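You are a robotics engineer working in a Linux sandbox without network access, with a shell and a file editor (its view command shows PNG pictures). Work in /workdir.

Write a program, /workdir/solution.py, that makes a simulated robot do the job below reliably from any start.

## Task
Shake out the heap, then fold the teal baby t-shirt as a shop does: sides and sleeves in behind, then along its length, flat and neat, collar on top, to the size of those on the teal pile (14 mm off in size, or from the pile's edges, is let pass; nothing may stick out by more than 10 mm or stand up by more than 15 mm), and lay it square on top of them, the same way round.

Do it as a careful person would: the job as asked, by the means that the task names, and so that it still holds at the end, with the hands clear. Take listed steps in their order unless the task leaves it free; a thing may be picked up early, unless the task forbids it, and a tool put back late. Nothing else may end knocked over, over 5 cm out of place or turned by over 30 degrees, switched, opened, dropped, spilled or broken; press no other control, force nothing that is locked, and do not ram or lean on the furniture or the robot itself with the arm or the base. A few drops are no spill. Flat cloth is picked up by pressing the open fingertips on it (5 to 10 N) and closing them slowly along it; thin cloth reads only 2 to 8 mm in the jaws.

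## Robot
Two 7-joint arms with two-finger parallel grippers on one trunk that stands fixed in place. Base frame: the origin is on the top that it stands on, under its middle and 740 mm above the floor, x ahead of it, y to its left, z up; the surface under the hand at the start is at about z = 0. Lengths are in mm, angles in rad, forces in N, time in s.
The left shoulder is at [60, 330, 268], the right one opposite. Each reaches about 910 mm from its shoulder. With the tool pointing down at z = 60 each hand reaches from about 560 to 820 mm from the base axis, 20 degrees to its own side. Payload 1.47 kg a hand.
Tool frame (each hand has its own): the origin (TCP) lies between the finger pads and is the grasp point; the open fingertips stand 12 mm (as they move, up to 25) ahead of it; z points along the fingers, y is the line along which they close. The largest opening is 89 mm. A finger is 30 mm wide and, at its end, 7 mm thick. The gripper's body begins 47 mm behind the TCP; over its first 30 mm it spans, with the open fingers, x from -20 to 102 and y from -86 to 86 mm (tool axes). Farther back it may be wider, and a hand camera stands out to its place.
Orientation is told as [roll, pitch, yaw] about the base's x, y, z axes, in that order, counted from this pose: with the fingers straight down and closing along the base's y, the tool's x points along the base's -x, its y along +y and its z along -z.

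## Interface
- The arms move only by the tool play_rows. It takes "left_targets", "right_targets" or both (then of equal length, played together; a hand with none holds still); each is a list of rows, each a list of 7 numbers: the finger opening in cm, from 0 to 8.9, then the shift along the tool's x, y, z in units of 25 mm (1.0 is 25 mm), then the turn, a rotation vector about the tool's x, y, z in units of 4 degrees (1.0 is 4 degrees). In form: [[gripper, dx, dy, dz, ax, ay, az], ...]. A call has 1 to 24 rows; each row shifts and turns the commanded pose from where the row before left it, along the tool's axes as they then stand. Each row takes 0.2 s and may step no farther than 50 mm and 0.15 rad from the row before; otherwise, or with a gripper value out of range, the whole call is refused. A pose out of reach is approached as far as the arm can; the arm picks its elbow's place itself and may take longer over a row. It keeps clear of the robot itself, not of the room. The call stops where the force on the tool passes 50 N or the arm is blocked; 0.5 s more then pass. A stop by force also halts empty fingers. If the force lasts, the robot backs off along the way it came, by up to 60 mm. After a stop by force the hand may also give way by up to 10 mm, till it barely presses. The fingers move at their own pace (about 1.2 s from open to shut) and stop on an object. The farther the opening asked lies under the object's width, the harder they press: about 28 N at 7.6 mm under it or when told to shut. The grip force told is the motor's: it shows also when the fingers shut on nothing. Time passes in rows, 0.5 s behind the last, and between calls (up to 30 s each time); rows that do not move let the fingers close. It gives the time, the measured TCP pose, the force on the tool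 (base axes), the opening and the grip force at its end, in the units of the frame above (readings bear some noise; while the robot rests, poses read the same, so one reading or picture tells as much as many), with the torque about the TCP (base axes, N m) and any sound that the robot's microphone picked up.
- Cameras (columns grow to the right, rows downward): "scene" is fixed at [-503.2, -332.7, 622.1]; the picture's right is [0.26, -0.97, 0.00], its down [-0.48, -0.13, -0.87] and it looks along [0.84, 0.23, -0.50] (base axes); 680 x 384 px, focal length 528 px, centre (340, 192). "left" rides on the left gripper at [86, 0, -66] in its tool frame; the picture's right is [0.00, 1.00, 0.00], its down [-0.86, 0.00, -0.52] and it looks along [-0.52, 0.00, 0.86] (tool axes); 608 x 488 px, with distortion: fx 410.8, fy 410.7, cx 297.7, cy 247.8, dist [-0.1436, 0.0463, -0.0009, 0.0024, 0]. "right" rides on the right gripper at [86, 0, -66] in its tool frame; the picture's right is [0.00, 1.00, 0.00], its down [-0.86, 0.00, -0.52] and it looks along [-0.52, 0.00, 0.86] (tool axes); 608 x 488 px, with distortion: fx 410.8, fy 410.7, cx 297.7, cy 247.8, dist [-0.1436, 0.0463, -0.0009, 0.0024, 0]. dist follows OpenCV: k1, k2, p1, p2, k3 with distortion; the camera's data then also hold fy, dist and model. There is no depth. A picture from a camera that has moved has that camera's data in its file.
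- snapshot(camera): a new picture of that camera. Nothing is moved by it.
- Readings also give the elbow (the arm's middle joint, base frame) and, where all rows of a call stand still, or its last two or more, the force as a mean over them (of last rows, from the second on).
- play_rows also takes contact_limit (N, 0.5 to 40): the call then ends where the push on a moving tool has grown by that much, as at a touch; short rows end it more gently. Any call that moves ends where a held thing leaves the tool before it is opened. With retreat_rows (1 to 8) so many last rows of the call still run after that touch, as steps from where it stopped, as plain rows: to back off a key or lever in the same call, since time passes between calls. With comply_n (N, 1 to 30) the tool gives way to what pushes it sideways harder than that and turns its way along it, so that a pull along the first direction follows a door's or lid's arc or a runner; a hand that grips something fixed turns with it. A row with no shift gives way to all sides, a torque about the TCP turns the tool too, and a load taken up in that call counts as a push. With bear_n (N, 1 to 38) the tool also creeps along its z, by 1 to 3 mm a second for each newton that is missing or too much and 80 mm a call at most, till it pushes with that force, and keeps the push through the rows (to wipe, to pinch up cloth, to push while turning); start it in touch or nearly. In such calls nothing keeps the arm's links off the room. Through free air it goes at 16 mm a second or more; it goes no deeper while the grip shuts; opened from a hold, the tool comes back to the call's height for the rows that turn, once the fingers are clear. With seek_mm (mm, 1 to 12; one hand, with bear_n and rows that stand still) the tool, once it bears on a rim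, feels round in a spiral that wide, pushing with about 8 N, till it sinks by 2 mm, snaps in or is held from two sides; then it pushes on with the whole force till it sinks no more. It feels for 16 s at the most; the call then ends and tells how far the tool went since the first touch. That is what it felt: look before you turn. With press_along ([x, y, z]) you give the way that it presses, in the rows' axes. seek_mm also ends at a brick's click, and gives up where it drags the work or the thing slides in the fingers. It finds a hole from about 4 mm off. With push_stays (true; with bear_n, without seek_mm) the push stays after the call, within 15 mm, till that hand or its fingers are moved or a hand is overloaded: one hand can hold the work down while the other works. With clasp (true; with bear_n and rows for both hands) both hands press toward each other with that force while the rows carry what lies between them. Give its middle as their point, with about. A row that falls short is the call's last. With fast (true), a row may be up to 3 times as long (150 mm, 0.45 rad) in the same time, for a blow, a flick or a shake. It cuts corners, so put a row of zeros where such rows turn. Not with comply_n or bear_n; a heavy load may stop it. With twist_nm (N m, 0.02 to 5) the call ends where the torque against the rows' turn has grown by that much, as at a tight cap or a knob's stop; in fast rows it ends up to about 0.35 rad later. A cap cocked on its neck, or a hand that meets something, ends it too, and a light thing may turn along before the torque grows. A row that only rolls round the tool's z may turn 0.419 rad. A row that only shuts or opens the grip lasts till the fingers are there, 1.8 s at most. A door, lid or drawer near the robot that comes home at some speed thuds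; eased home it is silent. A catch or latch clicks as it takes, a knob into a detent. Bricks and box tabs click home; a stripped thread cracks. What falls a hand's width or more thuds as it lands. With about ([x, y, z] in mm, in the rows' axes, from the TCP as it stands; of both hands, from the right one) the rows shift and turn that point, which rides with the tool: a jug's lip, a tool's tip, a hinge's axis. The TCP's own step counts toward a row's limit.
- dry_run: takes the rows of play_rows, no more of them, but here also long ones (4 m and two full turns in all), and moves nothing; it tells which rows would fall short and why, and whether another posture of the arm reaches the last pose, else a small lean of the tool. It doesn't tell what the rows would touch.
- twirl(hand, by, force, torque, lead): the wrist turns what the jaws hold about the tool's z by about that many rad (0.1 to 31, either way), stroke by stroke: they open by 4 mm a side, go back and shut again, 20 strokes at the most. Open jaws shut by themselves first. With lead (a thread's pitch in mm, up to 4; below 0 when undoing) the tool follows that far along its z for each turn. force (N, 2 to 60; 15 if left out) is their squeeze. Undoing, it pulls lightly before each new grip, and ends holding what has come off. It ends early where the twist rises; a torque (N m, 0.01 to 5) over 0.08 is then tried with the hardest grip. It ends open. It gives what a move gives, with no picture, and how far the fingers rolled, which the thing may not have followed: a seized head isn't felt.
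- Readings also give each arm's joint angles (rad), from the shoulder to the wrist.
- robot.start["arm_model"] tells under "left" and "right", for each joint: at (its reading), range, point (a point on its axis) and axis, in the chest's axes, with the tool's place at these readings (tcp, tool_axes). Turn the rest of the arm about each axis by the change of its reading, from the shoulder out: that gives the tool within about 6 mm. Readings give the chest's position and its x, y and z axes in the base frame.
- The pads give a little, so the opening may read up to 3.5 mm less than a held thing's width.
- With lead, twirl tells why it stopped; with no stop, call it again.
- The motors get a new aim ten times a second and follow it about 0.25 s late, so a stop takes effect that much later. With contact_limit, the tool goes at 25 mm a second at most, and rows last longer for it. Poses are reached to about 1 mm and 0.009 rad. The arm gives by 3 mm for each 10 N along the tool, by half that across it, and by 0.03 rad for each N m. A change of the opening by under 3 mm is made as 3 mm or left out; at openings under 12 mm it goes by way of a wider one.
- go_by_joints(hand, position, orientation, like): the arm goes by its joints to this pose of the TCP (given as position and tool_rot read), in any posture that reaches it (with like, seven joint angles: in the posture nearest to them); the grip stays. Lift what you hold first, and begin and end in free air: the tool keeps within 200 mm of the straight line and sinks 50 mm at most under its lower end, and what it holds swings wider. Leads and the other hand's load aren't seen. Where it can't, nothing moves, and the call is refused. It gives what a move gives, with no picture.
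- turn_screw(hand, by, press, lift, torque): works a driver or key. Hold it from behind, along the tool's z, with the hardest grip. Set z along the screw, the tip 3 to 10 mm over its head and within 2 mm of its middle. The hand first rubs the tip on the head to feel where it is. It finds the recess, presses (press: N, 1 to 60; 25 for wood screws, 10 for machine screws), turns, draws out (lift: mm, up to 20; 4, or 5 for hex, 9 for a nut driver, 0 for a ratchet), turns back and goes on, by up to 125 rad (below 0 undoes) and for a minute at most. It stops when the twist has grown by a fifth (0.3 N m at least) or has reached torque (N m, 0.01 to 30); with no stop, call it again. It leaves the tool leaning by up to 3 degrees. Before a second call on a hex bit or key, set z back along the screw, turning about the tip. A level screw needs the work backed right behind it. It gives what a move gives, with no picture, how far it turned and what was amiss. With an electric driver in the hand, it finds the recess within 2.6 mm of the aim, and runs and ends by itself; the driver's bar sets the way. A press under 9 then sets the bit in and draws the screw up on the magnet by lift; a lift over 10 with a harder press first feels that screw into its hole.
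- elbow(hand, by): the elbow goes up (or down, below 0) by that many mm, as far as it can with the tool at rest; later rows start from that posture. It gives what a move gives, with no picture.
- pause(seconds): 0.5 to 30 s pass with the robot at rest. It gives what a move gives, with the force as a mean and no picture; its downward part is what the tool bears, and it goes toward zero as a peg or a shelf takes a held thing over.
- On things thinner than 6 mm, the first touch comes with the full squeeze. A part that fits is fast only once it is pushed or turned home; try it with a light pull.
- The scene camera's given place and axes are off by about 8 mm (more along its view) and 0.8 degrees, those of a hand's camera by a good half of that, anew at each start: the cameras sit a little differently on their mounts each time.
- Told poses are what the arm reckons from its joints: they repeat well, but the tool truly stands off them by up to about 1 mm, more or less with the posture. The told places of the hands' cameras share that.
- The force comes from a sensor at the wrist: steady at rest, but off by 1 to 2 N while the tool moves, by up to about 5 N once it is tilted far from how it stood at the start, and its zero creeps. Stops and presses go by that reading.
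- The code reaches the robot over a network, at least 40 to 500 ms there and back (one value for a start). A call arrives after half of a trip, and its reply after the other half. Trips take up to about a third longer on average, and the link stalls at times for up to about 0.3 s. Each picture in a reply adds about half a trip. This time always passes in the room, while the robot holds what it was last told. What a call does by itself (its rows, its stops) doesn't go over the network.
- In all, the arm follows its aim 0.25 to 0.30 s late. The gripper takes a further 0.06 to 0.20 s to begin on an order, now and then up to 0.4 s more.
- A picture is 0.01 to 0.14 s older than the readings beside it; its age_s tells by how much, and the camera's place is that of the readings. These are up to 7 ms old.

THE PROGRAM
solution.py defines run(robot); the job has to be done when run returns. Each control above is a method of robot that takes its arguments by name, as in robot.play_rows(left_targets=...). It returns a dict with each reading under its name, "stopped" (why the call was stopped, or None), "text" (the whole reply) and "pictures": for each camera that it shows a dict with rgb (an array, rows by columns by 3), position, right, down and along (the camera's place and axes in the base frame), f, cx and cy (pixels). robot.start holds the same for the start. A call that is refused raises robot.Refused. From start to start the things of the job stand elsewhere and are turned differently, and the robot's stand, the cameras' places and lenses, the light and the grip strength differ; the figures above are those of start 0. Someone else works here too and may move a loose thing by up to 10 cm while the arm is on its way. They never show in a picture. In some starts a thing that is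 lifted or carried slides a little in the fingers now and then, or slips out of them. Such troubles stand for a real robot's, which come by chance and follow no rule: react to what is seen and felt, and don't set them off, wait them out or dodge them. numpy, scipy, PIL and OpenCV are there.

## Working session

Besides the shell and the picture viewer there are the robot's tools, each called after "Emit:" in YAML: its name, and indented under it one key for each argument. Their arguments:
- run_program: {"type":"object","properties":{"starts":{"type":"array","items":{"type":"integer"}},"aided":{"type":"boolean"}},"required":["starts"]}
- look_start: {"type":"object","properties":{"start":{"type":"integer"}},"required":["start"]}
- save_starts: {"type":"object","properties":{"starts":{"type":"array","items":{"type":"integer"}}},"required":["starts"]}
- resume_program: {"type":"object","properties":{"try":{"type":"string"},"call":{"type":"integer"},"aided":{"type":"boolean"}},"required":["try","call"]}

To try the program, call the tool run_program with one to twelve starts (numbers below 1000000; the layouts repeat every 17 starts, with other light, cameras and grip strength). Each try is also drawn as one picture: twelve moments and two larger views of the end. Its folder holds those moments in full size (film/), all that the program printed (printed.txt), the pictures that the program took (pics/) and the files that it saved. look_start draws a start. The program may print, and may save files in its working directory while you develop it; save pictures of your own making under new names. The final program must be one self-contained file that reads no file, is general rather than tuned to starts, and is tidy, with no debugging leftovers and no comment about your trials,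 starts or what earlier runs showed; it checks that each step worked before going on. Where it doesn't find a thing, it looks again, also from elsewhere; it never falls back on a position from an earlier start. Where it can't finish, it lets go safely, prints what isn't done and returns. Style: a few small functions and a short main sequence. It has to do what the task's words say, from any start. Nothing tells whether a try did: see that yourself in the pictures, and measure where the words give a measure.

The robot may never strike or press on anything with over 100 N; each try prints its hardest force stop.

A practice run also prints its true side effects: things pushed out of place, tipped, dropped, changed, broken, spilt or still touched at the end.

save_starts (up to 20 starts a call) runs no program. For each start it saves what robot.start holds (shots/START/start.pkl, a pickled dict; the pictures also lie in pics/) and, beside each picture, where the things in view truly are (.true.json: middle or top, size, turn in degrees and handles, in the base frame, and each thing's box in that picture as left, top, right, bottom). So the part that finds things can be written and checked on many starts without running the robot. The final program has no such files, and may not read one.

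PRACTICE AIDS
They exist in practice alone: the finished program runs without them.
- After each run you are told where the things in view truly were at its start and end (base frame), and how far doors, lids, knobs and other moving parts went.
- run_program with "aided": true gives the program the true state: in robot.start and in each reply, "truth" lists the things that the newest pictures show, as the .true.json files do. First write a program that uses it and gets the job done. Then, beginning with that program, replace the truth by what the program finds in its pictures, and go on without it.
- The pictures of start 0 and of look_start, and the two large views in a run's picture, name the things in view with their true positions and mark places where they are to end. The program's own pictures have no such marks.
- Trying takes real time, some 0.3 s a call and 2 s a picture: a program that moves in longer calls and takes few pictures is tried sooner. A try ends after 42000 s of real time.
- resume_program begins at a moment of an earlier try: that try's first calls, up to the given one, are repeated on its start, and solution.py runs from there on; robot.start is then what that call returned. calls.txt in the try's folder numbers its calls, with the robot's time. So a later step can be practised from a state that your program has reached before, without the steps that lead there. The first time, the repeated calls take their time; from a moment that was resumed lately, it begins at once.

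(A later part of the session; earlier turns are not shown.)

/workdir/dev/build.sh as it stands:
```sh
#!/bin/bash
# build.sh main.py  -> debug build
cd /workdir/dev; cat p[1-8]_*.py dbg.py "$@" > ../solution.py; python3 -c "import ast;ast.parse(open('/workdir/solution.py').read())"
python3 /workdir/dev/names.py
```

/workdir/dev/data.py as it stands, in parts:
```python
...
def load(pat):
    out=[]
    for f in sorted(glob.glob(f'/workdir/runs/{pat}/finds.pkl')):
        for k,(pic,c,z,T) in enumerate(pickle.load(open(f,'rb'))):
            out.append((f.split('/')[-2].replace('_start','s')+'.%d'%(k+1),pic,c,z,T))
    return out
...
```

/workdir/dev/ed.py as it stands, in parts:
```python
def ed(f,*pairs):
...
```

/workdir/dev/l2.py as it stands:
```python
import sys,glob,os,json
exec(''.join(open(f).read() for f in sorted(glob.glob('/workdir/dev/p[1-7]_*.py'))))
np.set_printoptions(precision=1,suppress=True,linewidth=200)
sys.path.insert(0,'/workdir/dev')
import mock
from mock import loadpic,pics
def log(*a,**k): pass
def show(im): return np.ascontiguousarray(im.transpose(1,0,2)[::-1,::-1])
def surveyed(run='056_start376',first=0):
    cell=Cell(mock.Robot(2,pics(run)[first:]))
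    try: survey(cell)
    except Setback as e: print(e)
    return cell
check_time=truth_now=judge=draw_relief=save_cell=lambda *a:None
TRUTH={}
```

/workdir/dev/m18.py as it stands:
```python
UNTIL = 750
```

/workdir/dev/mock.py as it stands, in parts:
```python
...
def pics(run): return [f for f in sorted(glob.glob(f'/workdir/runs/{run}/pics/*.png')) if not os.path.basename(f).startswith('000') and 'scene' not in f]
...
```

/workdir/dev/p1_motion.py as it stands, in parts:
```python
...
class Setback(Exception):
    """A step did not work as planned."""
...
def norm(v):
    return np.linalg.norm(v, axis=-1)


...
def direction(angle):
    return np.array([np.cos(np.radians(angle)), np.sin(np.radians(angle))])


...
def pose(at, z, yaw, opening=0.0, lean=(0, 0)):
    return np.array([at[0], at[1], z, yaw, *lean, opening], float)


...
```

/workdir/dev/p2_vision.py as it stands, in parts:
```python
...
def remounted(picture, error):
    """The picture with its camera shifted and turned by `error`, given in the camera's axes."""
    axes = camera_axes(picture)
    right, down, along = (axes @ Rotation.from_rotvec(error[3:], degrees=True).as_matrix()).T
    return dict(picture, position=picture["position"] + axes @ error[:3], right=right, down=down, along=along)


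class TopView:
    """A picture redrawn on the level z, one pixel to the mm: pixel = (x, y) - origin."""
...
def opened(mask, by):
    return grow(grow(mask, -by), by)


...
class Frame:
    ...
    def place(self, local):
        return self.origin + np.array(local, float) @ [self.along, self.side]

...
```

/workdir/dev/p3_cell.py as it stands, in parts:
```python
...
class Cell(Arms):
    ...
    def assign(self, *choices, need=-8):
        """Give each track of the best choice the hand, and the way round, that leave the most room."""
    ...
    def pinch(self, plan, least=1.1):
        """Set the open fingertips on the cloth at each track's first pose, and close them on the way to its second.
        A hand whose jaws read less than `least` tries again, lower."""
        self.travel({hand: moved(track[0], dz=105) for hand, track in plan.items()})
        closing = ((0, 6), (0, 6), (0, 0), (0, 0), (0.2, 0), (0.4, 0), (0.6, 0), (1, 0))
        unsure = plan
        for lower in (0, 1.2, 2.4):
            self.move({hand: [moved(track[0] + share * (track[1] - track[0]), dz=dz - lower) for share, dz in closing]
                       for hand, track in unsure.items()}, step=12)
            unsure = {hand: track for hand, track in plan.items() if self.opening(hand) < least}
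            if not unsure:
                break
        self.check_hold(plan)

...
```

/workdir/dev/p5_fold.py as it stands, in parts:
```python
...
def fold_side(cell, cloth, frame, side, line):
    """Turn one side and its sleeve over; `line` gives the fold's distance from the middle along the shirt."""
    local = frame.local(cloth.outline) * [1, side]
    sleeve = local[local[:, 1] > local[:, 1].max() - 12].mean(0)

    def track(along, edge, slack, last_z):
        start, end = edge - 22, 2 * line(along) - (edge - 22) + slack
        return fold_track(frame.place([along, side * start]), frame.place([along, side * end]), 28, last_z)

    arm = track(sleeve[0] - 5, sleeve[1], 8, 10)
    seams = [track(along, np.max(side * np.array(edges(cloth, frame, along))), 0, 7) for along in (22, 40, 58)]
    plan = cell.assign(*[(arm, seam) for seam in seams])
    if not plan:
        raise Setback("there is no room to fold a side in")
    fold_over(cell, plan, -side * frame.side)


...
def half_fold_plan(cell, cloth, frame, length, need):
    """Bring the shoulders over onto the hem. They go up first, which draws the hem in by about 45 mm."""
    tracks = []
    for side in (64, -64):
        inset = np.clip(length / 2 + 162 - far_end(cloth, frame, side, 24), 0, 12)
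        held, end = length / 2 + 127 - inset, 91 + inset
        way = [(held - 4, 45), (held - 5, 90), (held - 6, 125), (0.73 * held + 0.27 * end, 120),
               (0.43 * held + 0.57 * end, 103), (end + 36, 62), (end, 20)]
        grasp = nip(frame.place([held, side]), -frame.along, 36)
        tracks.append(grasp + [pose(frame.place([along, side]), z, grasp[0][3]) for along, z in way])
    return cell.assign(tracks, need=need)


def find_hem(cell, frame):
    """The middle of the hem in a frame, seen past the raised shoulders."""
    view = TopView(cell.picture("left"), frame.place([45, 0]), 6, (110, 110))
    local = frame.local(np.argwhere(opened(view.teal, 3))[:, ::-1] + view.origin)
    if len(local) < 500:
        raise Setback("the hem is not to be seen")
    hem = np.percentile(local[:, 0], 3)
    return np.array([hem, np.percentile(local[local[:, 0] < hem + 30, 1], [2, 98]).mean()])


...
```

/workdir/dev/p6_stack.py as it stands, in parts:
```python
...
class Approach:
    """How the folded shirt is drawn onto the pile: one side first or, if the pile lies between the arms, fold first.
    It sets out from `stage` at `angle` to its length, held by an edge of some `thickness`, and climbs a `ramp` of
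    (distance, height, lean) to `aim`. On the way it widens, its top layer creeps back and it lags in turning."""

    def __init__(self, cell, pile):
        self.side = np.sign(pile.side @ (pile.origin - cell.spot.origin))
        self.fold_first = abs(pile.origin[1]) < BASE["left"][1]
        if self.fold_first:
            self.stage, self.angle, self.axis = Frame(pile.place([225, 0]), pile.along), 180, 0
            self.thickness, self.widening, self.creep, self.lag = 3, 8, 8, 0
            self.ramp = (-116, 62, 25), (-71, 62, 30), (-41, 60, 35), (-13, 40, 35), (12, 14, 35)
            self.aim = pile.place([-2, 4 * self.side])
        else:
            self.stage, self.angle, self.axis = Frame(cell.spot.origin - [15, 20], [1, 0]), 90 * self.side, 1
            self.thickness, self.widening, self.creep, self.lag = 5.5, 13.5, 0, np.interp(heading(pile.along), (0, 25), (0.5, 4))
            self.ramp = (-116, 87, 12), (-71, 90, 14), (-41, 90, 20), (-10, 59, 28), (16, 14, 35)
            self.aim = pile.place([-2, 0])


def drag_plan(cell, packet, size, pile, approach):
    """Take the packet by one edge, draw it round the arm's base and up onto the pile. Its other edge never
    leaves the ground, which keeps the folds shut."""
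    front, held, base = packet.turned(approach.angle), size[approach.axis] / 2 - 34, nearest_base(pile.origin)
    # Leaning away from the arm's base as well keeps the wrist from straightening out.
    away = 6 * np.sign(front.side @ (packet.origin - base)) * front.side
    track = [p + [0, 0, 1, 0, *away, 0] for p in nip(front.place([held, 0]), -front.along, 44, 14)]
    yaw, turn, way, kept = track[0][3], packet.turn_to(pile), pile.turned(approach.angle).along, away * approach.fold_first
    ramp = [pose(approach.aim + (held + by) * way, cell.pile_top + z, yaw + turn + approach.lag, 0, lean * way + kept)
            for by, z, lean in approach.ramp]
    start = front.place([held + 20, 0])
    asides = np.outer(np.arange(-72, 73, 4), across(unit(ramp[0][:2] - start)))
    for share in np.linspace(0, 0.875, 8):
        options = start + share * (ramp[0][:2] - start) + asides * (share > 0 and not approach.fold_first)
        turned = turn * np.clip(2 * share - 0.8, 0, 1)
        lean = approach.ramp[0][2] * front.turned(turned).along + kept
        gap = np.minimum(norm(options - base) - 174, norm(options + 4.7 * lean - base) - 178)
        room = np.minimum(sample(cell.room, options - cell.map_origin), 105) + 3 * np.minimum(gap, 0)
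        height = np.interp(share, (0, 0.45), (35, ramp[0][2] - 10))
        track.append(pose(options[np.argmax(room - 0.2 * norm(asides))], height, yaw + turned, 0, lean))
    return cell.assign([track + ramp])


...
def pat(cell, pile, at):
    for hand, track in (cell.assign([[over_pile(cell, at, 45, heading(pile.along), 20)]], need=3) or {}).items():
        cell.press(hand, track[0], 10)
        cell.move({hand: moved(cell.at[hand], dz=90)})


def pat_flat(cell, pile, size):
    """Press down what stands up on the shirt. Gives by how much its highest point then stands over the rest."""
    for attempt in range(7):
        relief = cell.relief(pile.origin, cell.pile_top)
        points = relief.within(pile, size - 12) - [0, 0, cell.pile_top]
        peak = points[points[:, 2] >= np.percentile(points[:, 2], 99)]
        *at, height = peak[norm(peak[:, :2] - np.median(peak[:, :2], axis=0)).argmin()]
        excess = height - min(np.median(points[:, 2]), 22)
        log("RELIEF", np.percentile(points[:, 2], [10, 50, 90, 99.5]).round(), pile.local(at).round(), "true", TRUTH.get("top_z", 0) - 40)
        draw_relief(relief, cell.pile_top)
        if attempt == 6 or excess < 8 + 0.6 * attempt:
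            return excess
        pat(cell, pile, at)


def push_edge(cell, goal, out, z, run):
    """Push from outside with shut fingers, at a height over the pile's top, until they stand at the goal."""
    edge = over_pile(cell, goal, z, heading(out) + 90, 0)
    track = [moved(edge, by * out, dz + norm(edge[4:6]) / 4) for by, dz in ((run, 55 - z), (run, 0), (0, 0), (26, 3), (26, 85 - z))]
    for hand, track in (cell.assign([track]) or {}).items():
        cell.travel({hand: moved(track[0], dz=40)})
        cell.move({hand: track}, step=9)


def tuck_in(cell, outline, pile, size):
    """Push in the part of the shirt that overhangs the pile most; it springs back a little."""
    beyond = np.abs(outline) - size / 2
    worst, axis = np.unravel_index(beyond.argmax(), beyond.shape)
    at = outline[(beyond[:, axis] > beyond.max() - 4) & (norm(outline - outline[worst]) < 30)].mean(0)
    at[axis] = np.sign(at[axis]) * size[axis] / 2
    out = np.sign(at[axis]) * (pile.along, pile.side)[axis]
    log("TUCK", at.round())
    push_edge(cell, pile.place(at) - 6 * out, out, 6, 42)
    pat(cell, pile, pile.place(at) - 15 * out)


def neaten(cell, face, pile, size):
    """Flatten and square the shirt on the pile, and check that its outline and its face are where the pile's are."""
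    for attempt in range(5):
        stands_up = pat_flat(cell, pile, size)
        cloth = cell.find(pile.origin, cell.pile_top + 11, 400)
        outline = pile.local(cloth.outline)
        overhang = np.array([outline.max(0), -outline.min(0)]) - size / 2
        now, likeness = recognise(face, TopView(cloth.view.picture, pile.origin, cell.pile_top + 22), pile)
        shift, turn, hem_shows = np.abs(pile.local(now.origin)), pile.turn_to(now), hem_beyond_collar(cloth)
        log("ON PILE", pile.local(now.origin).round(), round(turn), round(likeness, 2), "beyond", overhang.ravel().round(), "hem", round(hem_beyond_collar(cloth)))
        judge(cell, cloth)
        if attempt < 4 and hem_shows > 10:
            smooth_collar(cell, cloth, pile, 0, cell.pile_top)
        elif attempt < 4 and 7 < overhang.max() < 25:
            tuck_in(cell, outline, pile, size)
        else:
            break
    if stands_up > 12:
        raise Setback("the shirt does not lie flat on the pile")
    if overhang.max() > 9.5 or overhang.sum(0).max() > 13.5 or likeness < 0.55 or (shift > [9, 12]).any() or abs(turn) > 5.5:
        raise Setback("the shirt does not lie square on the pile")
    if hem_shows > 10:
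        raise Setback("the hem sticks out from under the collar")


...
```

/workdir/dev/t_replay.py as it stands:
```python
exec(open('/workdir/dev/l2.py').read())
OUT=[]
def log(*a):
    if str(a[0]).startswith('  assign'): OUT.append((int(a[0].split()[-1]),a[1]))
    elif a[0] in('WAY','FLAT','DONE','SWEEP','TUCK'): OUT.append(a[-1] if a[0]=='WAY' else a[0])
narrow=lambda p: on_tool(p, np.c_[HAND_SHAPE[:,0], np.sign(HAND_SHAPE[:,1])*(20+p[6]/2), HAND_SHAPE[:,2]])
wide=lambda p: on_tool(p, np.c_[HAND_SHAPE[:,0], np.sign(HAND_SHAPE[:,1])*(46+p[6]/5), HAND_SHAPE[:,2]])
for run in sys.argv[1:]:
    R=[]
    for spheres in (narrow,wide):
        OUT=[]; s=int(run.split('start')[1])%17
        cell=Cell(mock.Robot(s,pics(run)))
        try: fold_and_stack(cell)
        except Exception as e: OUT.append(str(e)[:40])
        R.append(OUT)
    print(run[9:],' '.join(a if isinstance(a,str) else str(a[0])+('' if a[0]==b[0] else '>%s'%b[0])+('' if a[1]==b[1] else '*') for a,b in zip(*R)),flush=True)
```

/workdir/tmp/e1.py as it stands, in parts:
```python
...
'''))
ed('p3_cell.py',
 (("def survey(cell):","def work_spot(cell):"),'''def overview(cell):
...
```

View /workdir/tmp/t.png

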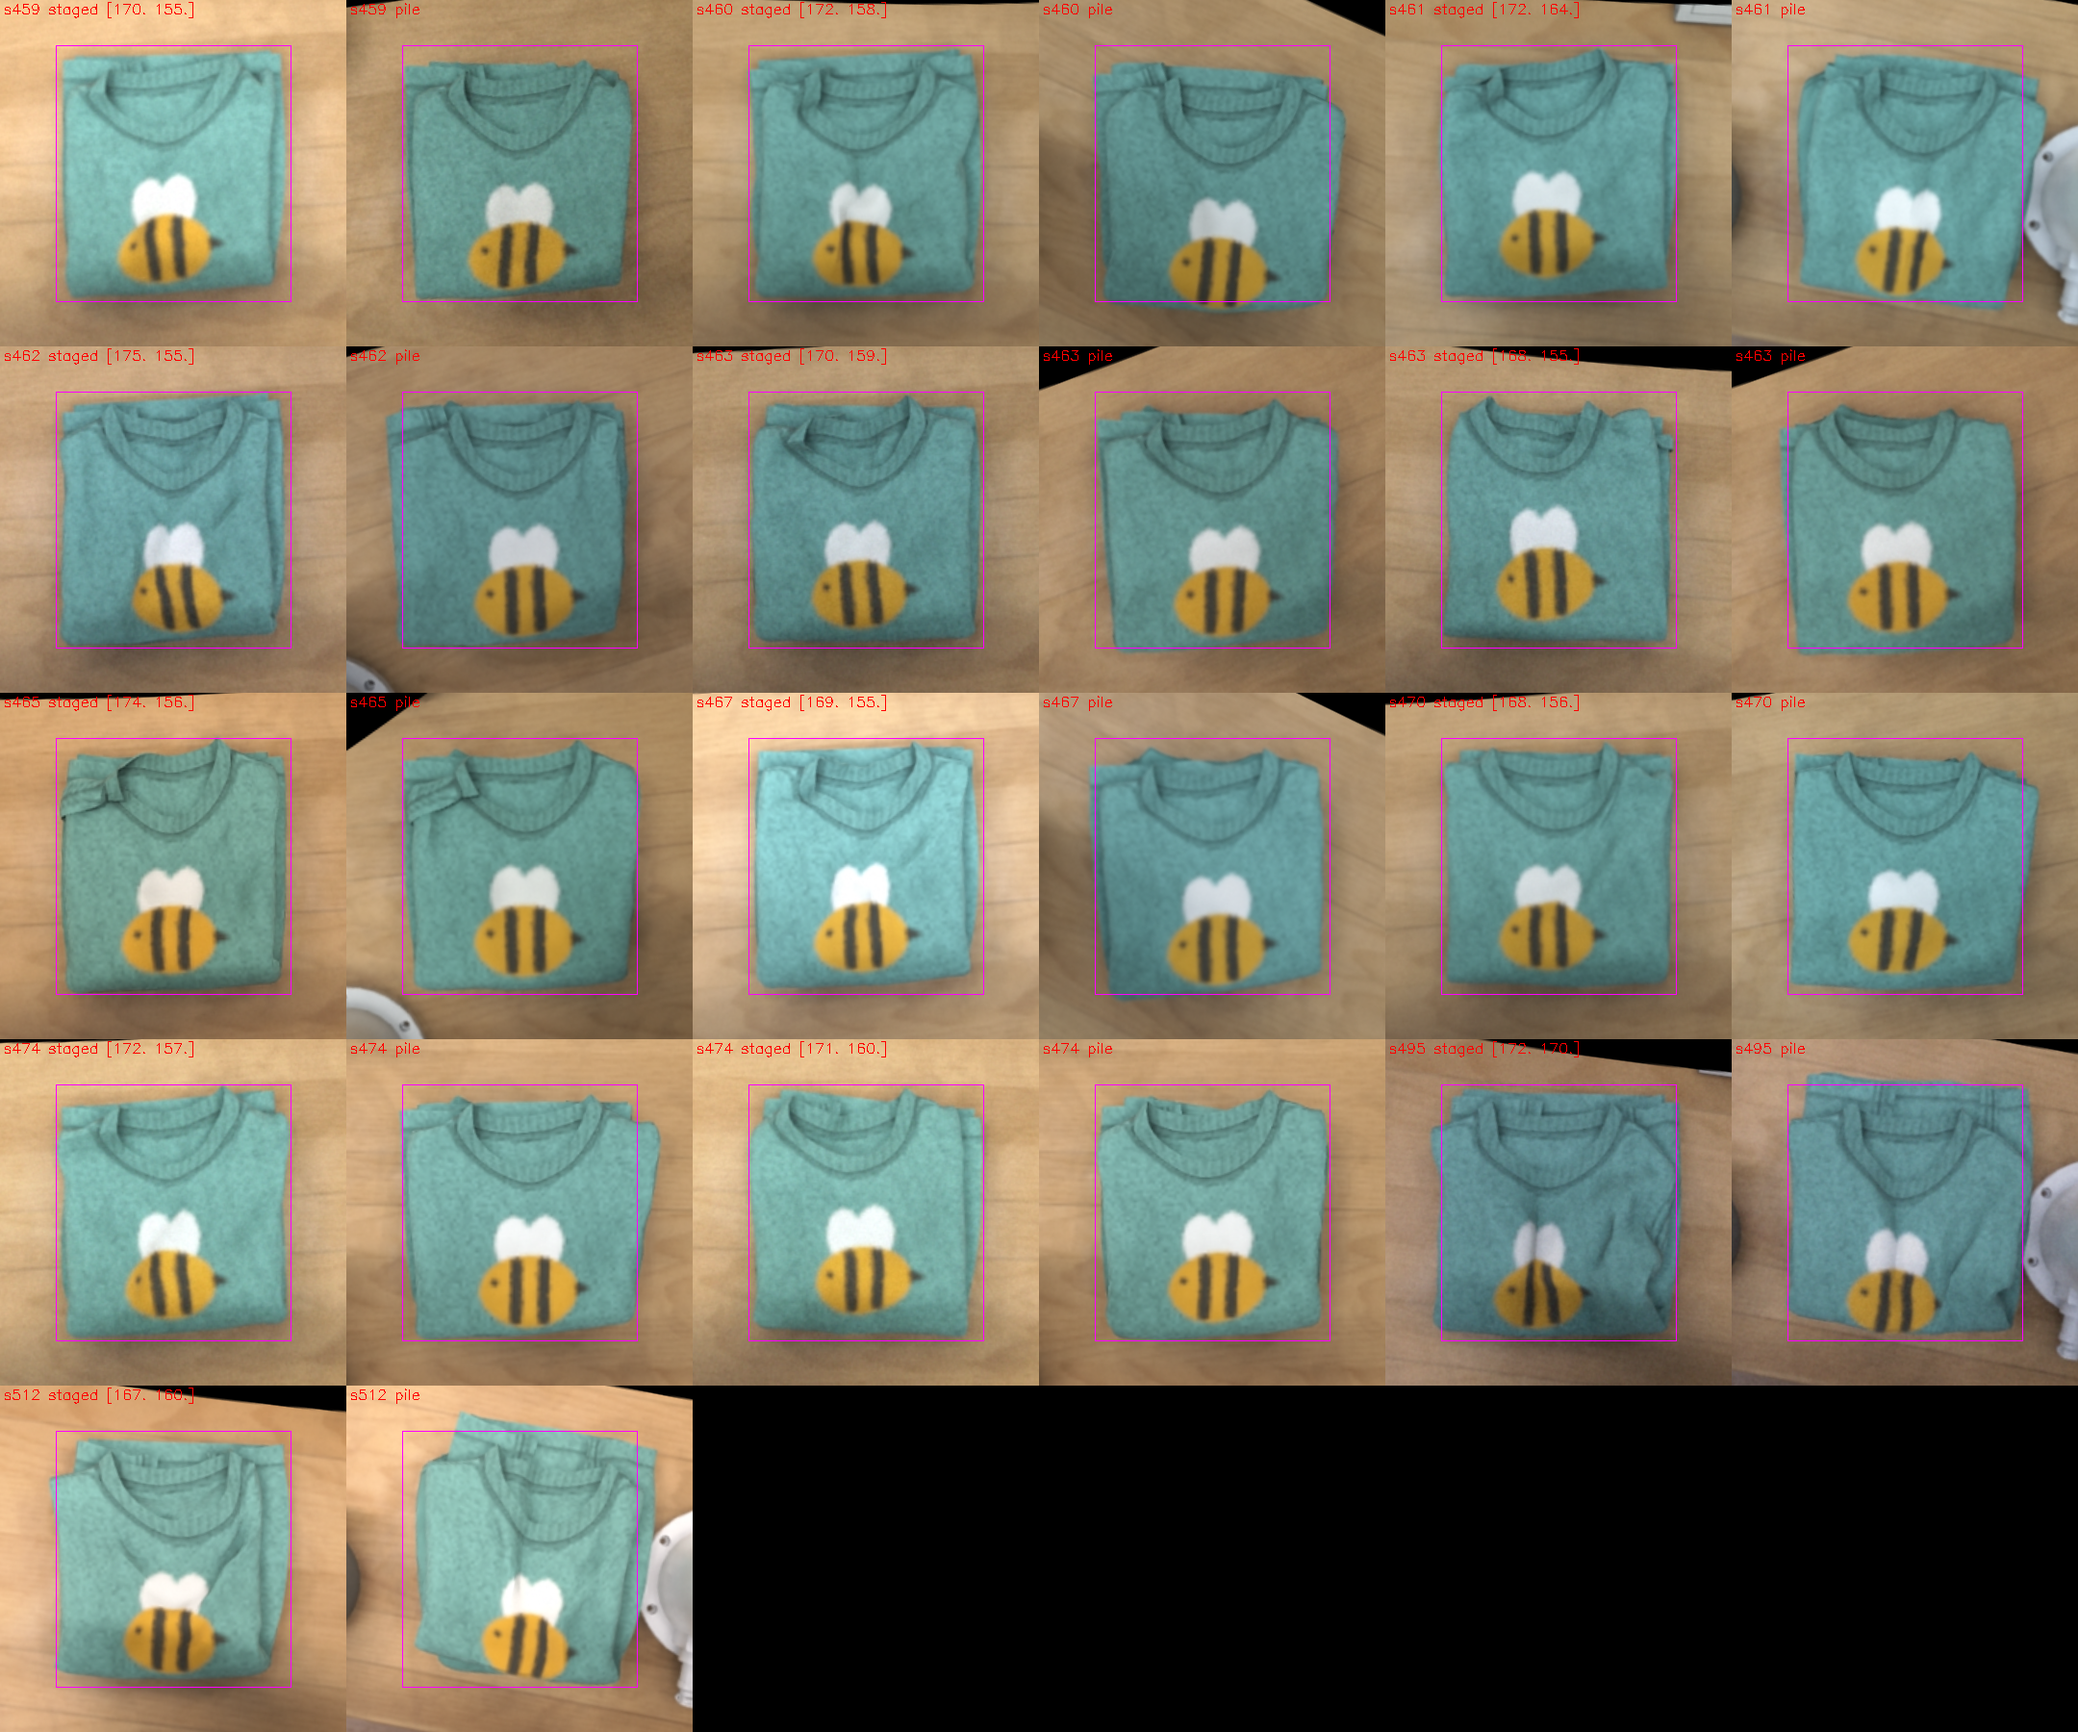

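```bash
cd /workdir; for s in 461 478 495 512; do echo == $s; grep -m1 ^survey runs/063_start$s/log.txt | cut -c60-; awk '/^FLAT/,/^(RELIEF|ROUND)/' runs/063_start$s/log.txt | grep -E "assign|SETB|^FLAT|^packet|^strip|^hem at|PILE SH" | cut -c1-130; grep -B3 "^FLAT" runs/063_start$s/log.txt | grep ^sleeves; done; awk '/ROUND SETBACK/{exit} {print}' runs/063_start478/log.txt | tail -5 | cut -c1-220
cat > tmp/a.py <<'E'
exec(open('/workdir/dev/l2.py').read())
import pickle
rows=[]
for s,c in ((512,(420,-230)),(495,(420,240))):
  F=pickle.load(open(f'/workdir/runs/063_start{s}/finds.pkl','rb'))
  ims=[]
  for i,f in enumerate(F):
    v=TopView(f[0],np.array(c),2,(60,60))
    if v.seen.mean()>0.5 and f[2]<10:
        im=show(cv2.resize(v.rgb[...,::-1],(120,120))); cv2.putText(im,str(i),(5,20),0,0.6,(0,0,255)); cv2.drawMarker(im,(80 if c[1]>0 else 40,87),(0,255,0)); ims.append(im)
  ims+=[ims[0]*0]*(-len(ims)%13); rows+=[np.hstack(ims[i:i+13]) for i in range(0,len(ims),13)]
cv2.imwrite('/workdir/tmp/t.png',np.vstack(rows))
E
python3 tmp/a.py
```

```text
== 461
4443] [304.  20.] 10.0
FLAT
  assign least 18 {'left': [368.0, -152.0, 0.0, 188.0], 'right': [200.0, -126.0, 0.0, 368.0]}
  assign least 18 {'right': [355.0, 184.0, 0.0, 186.0], 'left': [150.0, 115.0, 0.0, 186.0]}
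strip [345. 159.] [133.  -9.] [[-77, 78], [-78, 80], [-80, 81], [-80, 80], [-79, 79], [-79, 79], [-81, 80], [-82, 80]]
  assign least 2 {'left': [441.0, 92.0, 0.0, 277.0], 'right': [456.0, -35.0, 0.0, 97.0]}
hem at [45. -2.] [178.  -6.]
packet [256.   7.] -174 [160. 160.]
  assign least 73 {'right': [256.0, 7.0, 42.0, 276.0]}
packet [ 269. -135.] 3 [164. 163.]
  assign least 47 {'right': [269.0, -127.0, 6.0, 273.0]}
packet [ 275. -134.] 4 [172. 164.]
  assign least 9 {'right': [201.0, -139.0, 8.0, 274.0]}
PILE SHIFT [ 0. -0.] -2 0.81
sleeves [185. 175.] 8 9 hem [140. -14.] 9 
== 478
1719] [306.  20.] 10.0
FLAT
  assign least 22 {'left': [411.0, -107.0, 0.0, 191.0], 'right': [197.0, -118.0, 0.0, 191.0]}
  assign least -4 {'left': [345.0, 212.0, 0.0, 10.0], 'right': [185.0, 124.0, 0.0, 370.0]}
strip [345. 159.] [141.  -2.] [[-78, 76], [-78, 77], [-79, 77], [-79, 79], [-79, 80], [-78, 78], [-80, 78], [-83, 79]]
  assign least 2 {'left': [444.0, 114.0, 0.0, 279.0], 'right': [461.0, -13.0, 0.0, 99.0]}
ROUND SETBACK Setback('there is no cloth in the jaws') 
sleeves [162. 190.] 3 7 hem [150.  -5.] 11 
== 495
0957] [304.  20.] 10.0
FLAT
  assign least 18 {'left': [408.0, -121.0, 0.0, 189.0], 'right': [192.0, -120.0, 0.0, 189.0]}
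  assign least -1 {'right': [362.0, 222.0, 0.0, 369.0], 'left': [152.0, 118.0, 0.0, 189.0]}
strip [346. 164.] [142.   2.] [[-80, 80], [-79, 82], [-80, 83], [-82, 83], [-82, 82], [-81, 82], [-85, 83], [-83, 84]]
  assign least 2 {'left': [447.0, 112.0, 0.0, 278.0], 'right': [466.0, -15.0, 0.0, 98.0]}
hem at [39. -8.] [182.  -0.]
packet [263.  16.] -170 [172. 169.]
  assign least 74 {'right': [263.0, 16.0, 42.0, 280.0]}
packet [ 277. -123.] 8 [172. 170.]
  assign least 9 {'right': [204.0, -133.0, 8.0, 278.0]}
PILE SHIFT [-0. -1.] -2 0.65
sleeves [172. 202.] 4 9 hem [145.  -7.] 10 
== 512
1025] [306.  20.] 10.0
FLAT
  assign least -4 {'left': [439.0, -158.0, 0.0, 190.0], 'right': [204.0, -128.0, 0.0, 190.0]}
  assign least -10 {'left': [372.0, 223.0, 0.0, 10.0], 'right': [164.0, 109.0, 0.0, 190.0]}
ROUND SETBACK Setback('there is no room to fold a side in') 
FLAT
  assign least 22 {'left': [393.0, -132.0, 0.0, 190.0], 'right': [216.0, -119.0, 0.0, 370.0]}
  assign least 12 {'right': [365.0, 186.0, 0.0, 189.0], 'left': [156.0, 117.0, 0.0, 189.0]}
strip [344. 148.] [148. -14.] [[-71, 69], [-73, 73], [-74, 75], [-74, 75], [-74, 74], [-72, 74], [-75, 75], [-77, 74]]
  assign least 2 {'left': [455.0, 89.0, 0.0, 277.0], 'right': [467.0, -39.0, 0.0, 97.0]}
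hem at [ 39. -11.] [188. -19.]
packet [270.   8.] -171 [166. 158.]
  assign least 74 {'right': [270.0, 8.0, 42.0, 279.0]}
packet [ 278. -134.] 7 [167. 160.]
  assign least 9 {'right': [207.0, -143.0, 8.0, 277.0]}
PILE SHIFT [ 2. -1.] -3 0.67
sleeves [203. 210.] 4 7 hem [161. -11.] 9 
sleeves [179. 167.] 5 9 hem [150.  -5.] 10 
  mv swing right [461, -13, 245, 99, 0, 0, 36] dt4.1 J[0.7, 0.1, -0.1, 1.8, 0.0, 1.2, 2.1] 
  mv t=401.5 real=1088 l cmd[444, 114, 106, 279, 0, 0, 36] got[444, 114, 130] yaw-81 w35.9 F[0, 0, -1] r cmd[461, -13, 106, 99, 0, 0, 36] got[461, -13, 130] yaw99 w36.5 F[0, 0, 0] 
  mv t=405.6 real=1113 l cmd[426, 111, 0, 279, 0, 0, 0] got[429, 110, 29] yaw-81 w4.3 F[1, -1, 5] r cmd[444, -16, 0, 99, 0, 0, 0] got[447, -15, 29] yaw99 w0.3 F[1, 1, 6] 
  mv t=408.4 real=1154 r cmd[444, -16, -1, 99, 0, 0, 0] got[446, -15, 29] yaw99 w0.8 F[0, 0, 10] 
  mv t=411.1 real=1206 r cmd[444, -16, -2, 99, 0, 0, 0] got[447, -14, 29] yaw99 w0.0 F[2, 0, 10] 
```

View /workdir/tmp/t.png

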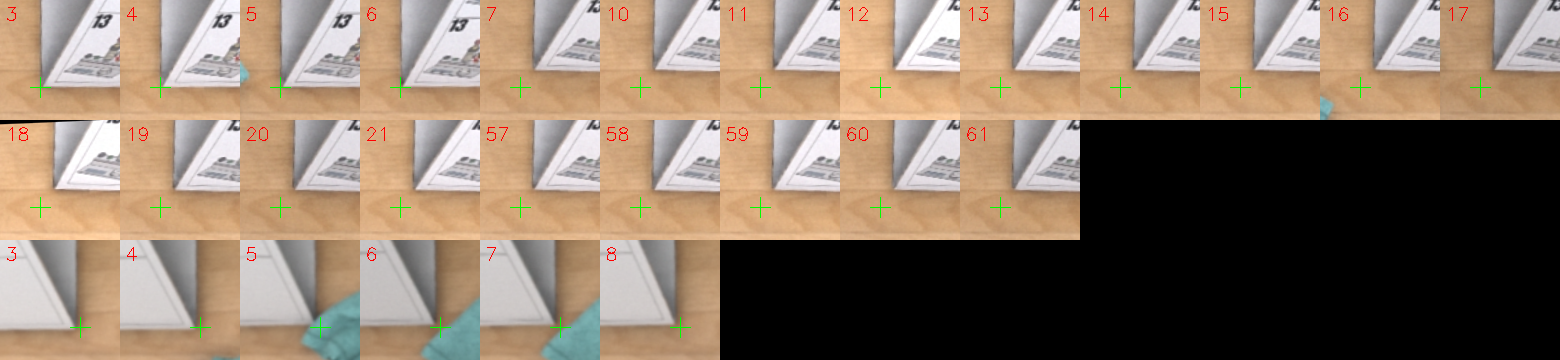

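```bash
cd /workdir
cat > tmp/a.py <<'E'
exec(open('/workdir/dev/l2.py').read())
import pickle,re
ims=[]
for s in (459,478):
    d=f'/workdir/runs/063_start{s}/'
    F=pickle.load(open(d+'finds.pkl','rb')); T=open(d+'log.txt').read().split('ROUND SETBACK')[0]
    k=int(re.findall(r'^find (\d+)',T,re.M)[-1])-1
    g=eval(re.findall(r'assign least \S+ (.*)',T)[-1])
    c=np.mean([g[h][:2] for h in g],0)-[30,0]
    for j in (k,k+1):
        v=TopView(F[j][0],c,8,(100,110)); im=cv2.resize(v.rgb[...,::-1],None,fx=2,fy=2)
        for h in g:
            for e in (-18,18): cv2.drawMarker(im,tuple(int(x) for x in 2*(np.array(g[h][:2])+e*direction(g[h][3]+90)-v.origin)),(0,0,255),0,8)
        ims.append(show(im))
for s in (461,495,512,460):
    d=f'/workdir/runs/063_start{s}/'; C=pickle.load(open(d+'cell.pkl','rb'))
    P=[p for p in map(loadpic,[f for f in pics(f'063_start{s}') if 'left' in f]) if p['position'][2]<260]
    v=TopView(remounted(P[0],C['mount']['left']),np.array([185 if s!=460 else 115,-5]),6,(100,110))
    im=v.rgb[...,::-1].copy(); im[opened(v.teal,3),2]=160
    ims.append(show(cv2.resize(im,None,fx=2,fy=2)))
cv2.imwrite('/workdir/tmp/t.png',np.vstack([np.hstack(ims[:4]),np.hstack(ims[4:])]))
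E
python3 tmp/a.py
```

```text
(no output)
```

View /workdir/tmp/t.png

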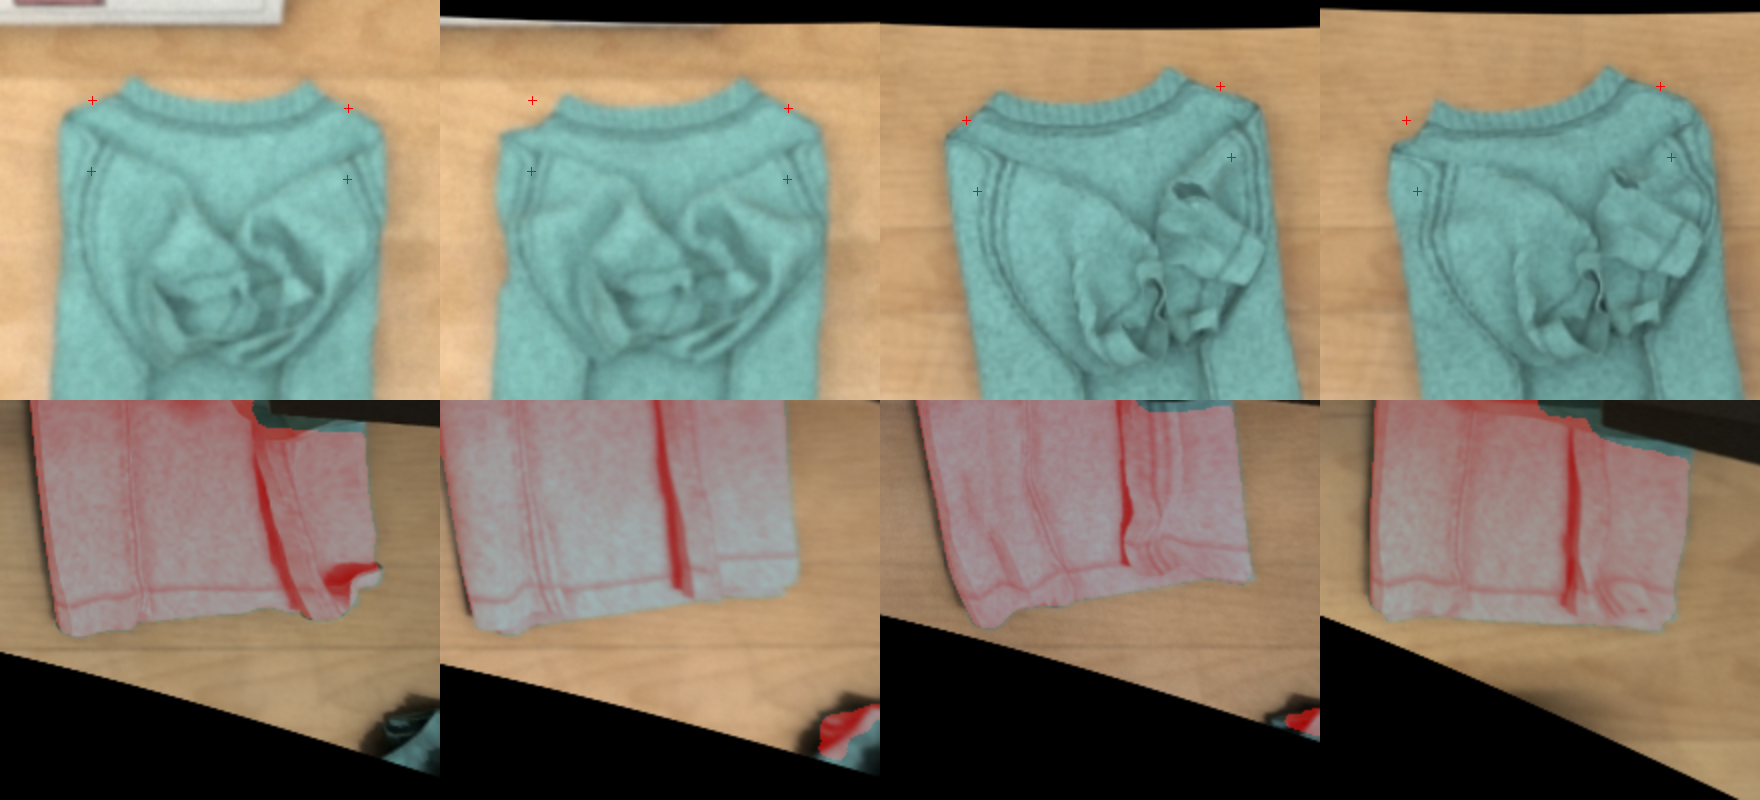

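```bash
cd /workdir; mkdir -p dev/old/v18a; cp dev/p[1-7]_*.py dev/old/v18a/; PYTHONPATH=/workdir/dev python3 - <<'E'
from ed import ed
ed('p3_cell.py',
("tries again, lower.","tries again, lower and wider."),
("""        closing = ((0, 6), (0, 6), (0, 0), (0, 0), (0.2, 0), (0.4, 0), (0.6, 0), (1, 0))
        unsure = plan
        for lower in (0, 1.2, 2.4):
""","""        unsure = plan
        for lower, wider in ((0, 0), (1.2, 0.25), (2, 0.25)):
            closing = ((-wider, 6), (-wider, 6), (-wider, 0), (-wider, 0), (0.2 - wider / 2, 0), (0.4, 0), (0.6, 0), (1, 0))
"""))
ed('p5_fold.py',
("91 + inset","93 + inset"),
("""    arm = track(sleeve[0] - 5, sleeve[1], 8, 10)
""","""    arms = [track(sleeve[0] - 5, sleeve[1] - deeper, 8, 10) for deeper in (0, 25)]
"""),
("    plan = cell.assign(*[(arm, seam) for seam in seams])","    plan = cell.assign(*product(arms[:1], seams), need=0) or cell.assign(*product(arms, seams))"),
("""    local = frame.local(np.argwhere(opened(view.teal, 3))[:, ::-1] + view.origin)
""","""    teal = np.argwhere(opened(view.teal, 3))[:, ::-1] + view.origin
    local = frame.local(teal[norm(teal - cell.pile_at) > 140])
"""))
ed('p6_stack.py',
("(distance, height, lean) to `aim`. On","(distance, height, lean). On"),
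("= 3, 8, 8, 0\n","= 3, 8, 8, 3\n"),
("(-13, 40, 35), (12, 14, 35)\n            self.aim = pile.place([-2, 4 * self.side])\n","(-15, 40, 35), (10, 14, 35)\n"),
("            self.aim = pile.place([-2, 0])\n",""),
("pose(approach.aim + ","pose(pile.place([-2, 0]) + "),
("Press down what stands up on the shirt. Gives by how much its highest point then stands over the rest.","Press down what stands up on the shirt, until its highest point is little above the rest."),
("""        if attempt == 6 or excess < 8 + 0.6 * attempt:
            return excess
        pat(cell, pile, at)
""","""        if excess < 8 + 0.7 * attempt:
            return
        pat(cell, pile, at)
    raise Setback("the shirt does not lie flat on the pile")
"""),
("        stands_up = pat_flat(","        pat_flat("),
("""    if stands_up > 12:
        raise Setback("the shirt does not lie flat on the pile")
""",""),
("def tuck_in(cell, outline, pile, size):","def tuck_in(cell, outline, pile, size, depth):"),
("overhangs the pile most; it springs back a little.","overhangs the pile most, to some depth past the edge, as it springs back."),
("pile.place(at) - 6 * out, out, 6, 42)","pile.place(at) - depth * out, out, 6, 36 + depth)"),
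("            tuck_in(cell, outline, pile, size)","            tuck_in(cell, outline, pile, size, 6 + 4 * attempt)"),
("(0, 0), (26, 3), (26, 85 - z))]","(0, 0), (26, 3), (26, 85 - z))]"))
E
echo "UNTIL = 1000" > dev/m18.py; dev/build.sh m18.py; sed -i 's/for spheres in (narrow,wide):/for spheres in (wide,):/; s/zip(\*R)/zip(R[0],R[0])/' dev/t_replay.py; (timeout 400 python3 dev/t_replay.py 063_start512 063_start495 > tmp/r1.txt 2>&1 &  timeout 400 python3 dev/t_replay.py 063_start470 063_start460 > tmp/r2.txt 2>&1; wait); cat tmp/r1.txt tmp/r2.txt
```

```text
512 34 one tip 24 two tips 1 across 13 collar FLAT -4 21 -10 -5 -6 39 -12 there is no room to fold the shirt in ha
495 31 one tip 17 two tips 10 collar 8 hem FLAT 18 -1 4 2 74 10 33 15 15 15 28 15 15 the shirt does not lie flat on the pile
470 16 one tip 29 two tips 10 collar FLAT 13 11 -7 20 2 26 SWEEP 73 15 51 TUCK 15 55 TUCK 15 55 TUCK 15 55 TUCK 15 55 DONE
460 19 one tip 27 two tips 13 collar 9 hem FLAT 10 12 -15 19 2 20 9 33 56 33 TUCK 11 32 34 32 DONE
```

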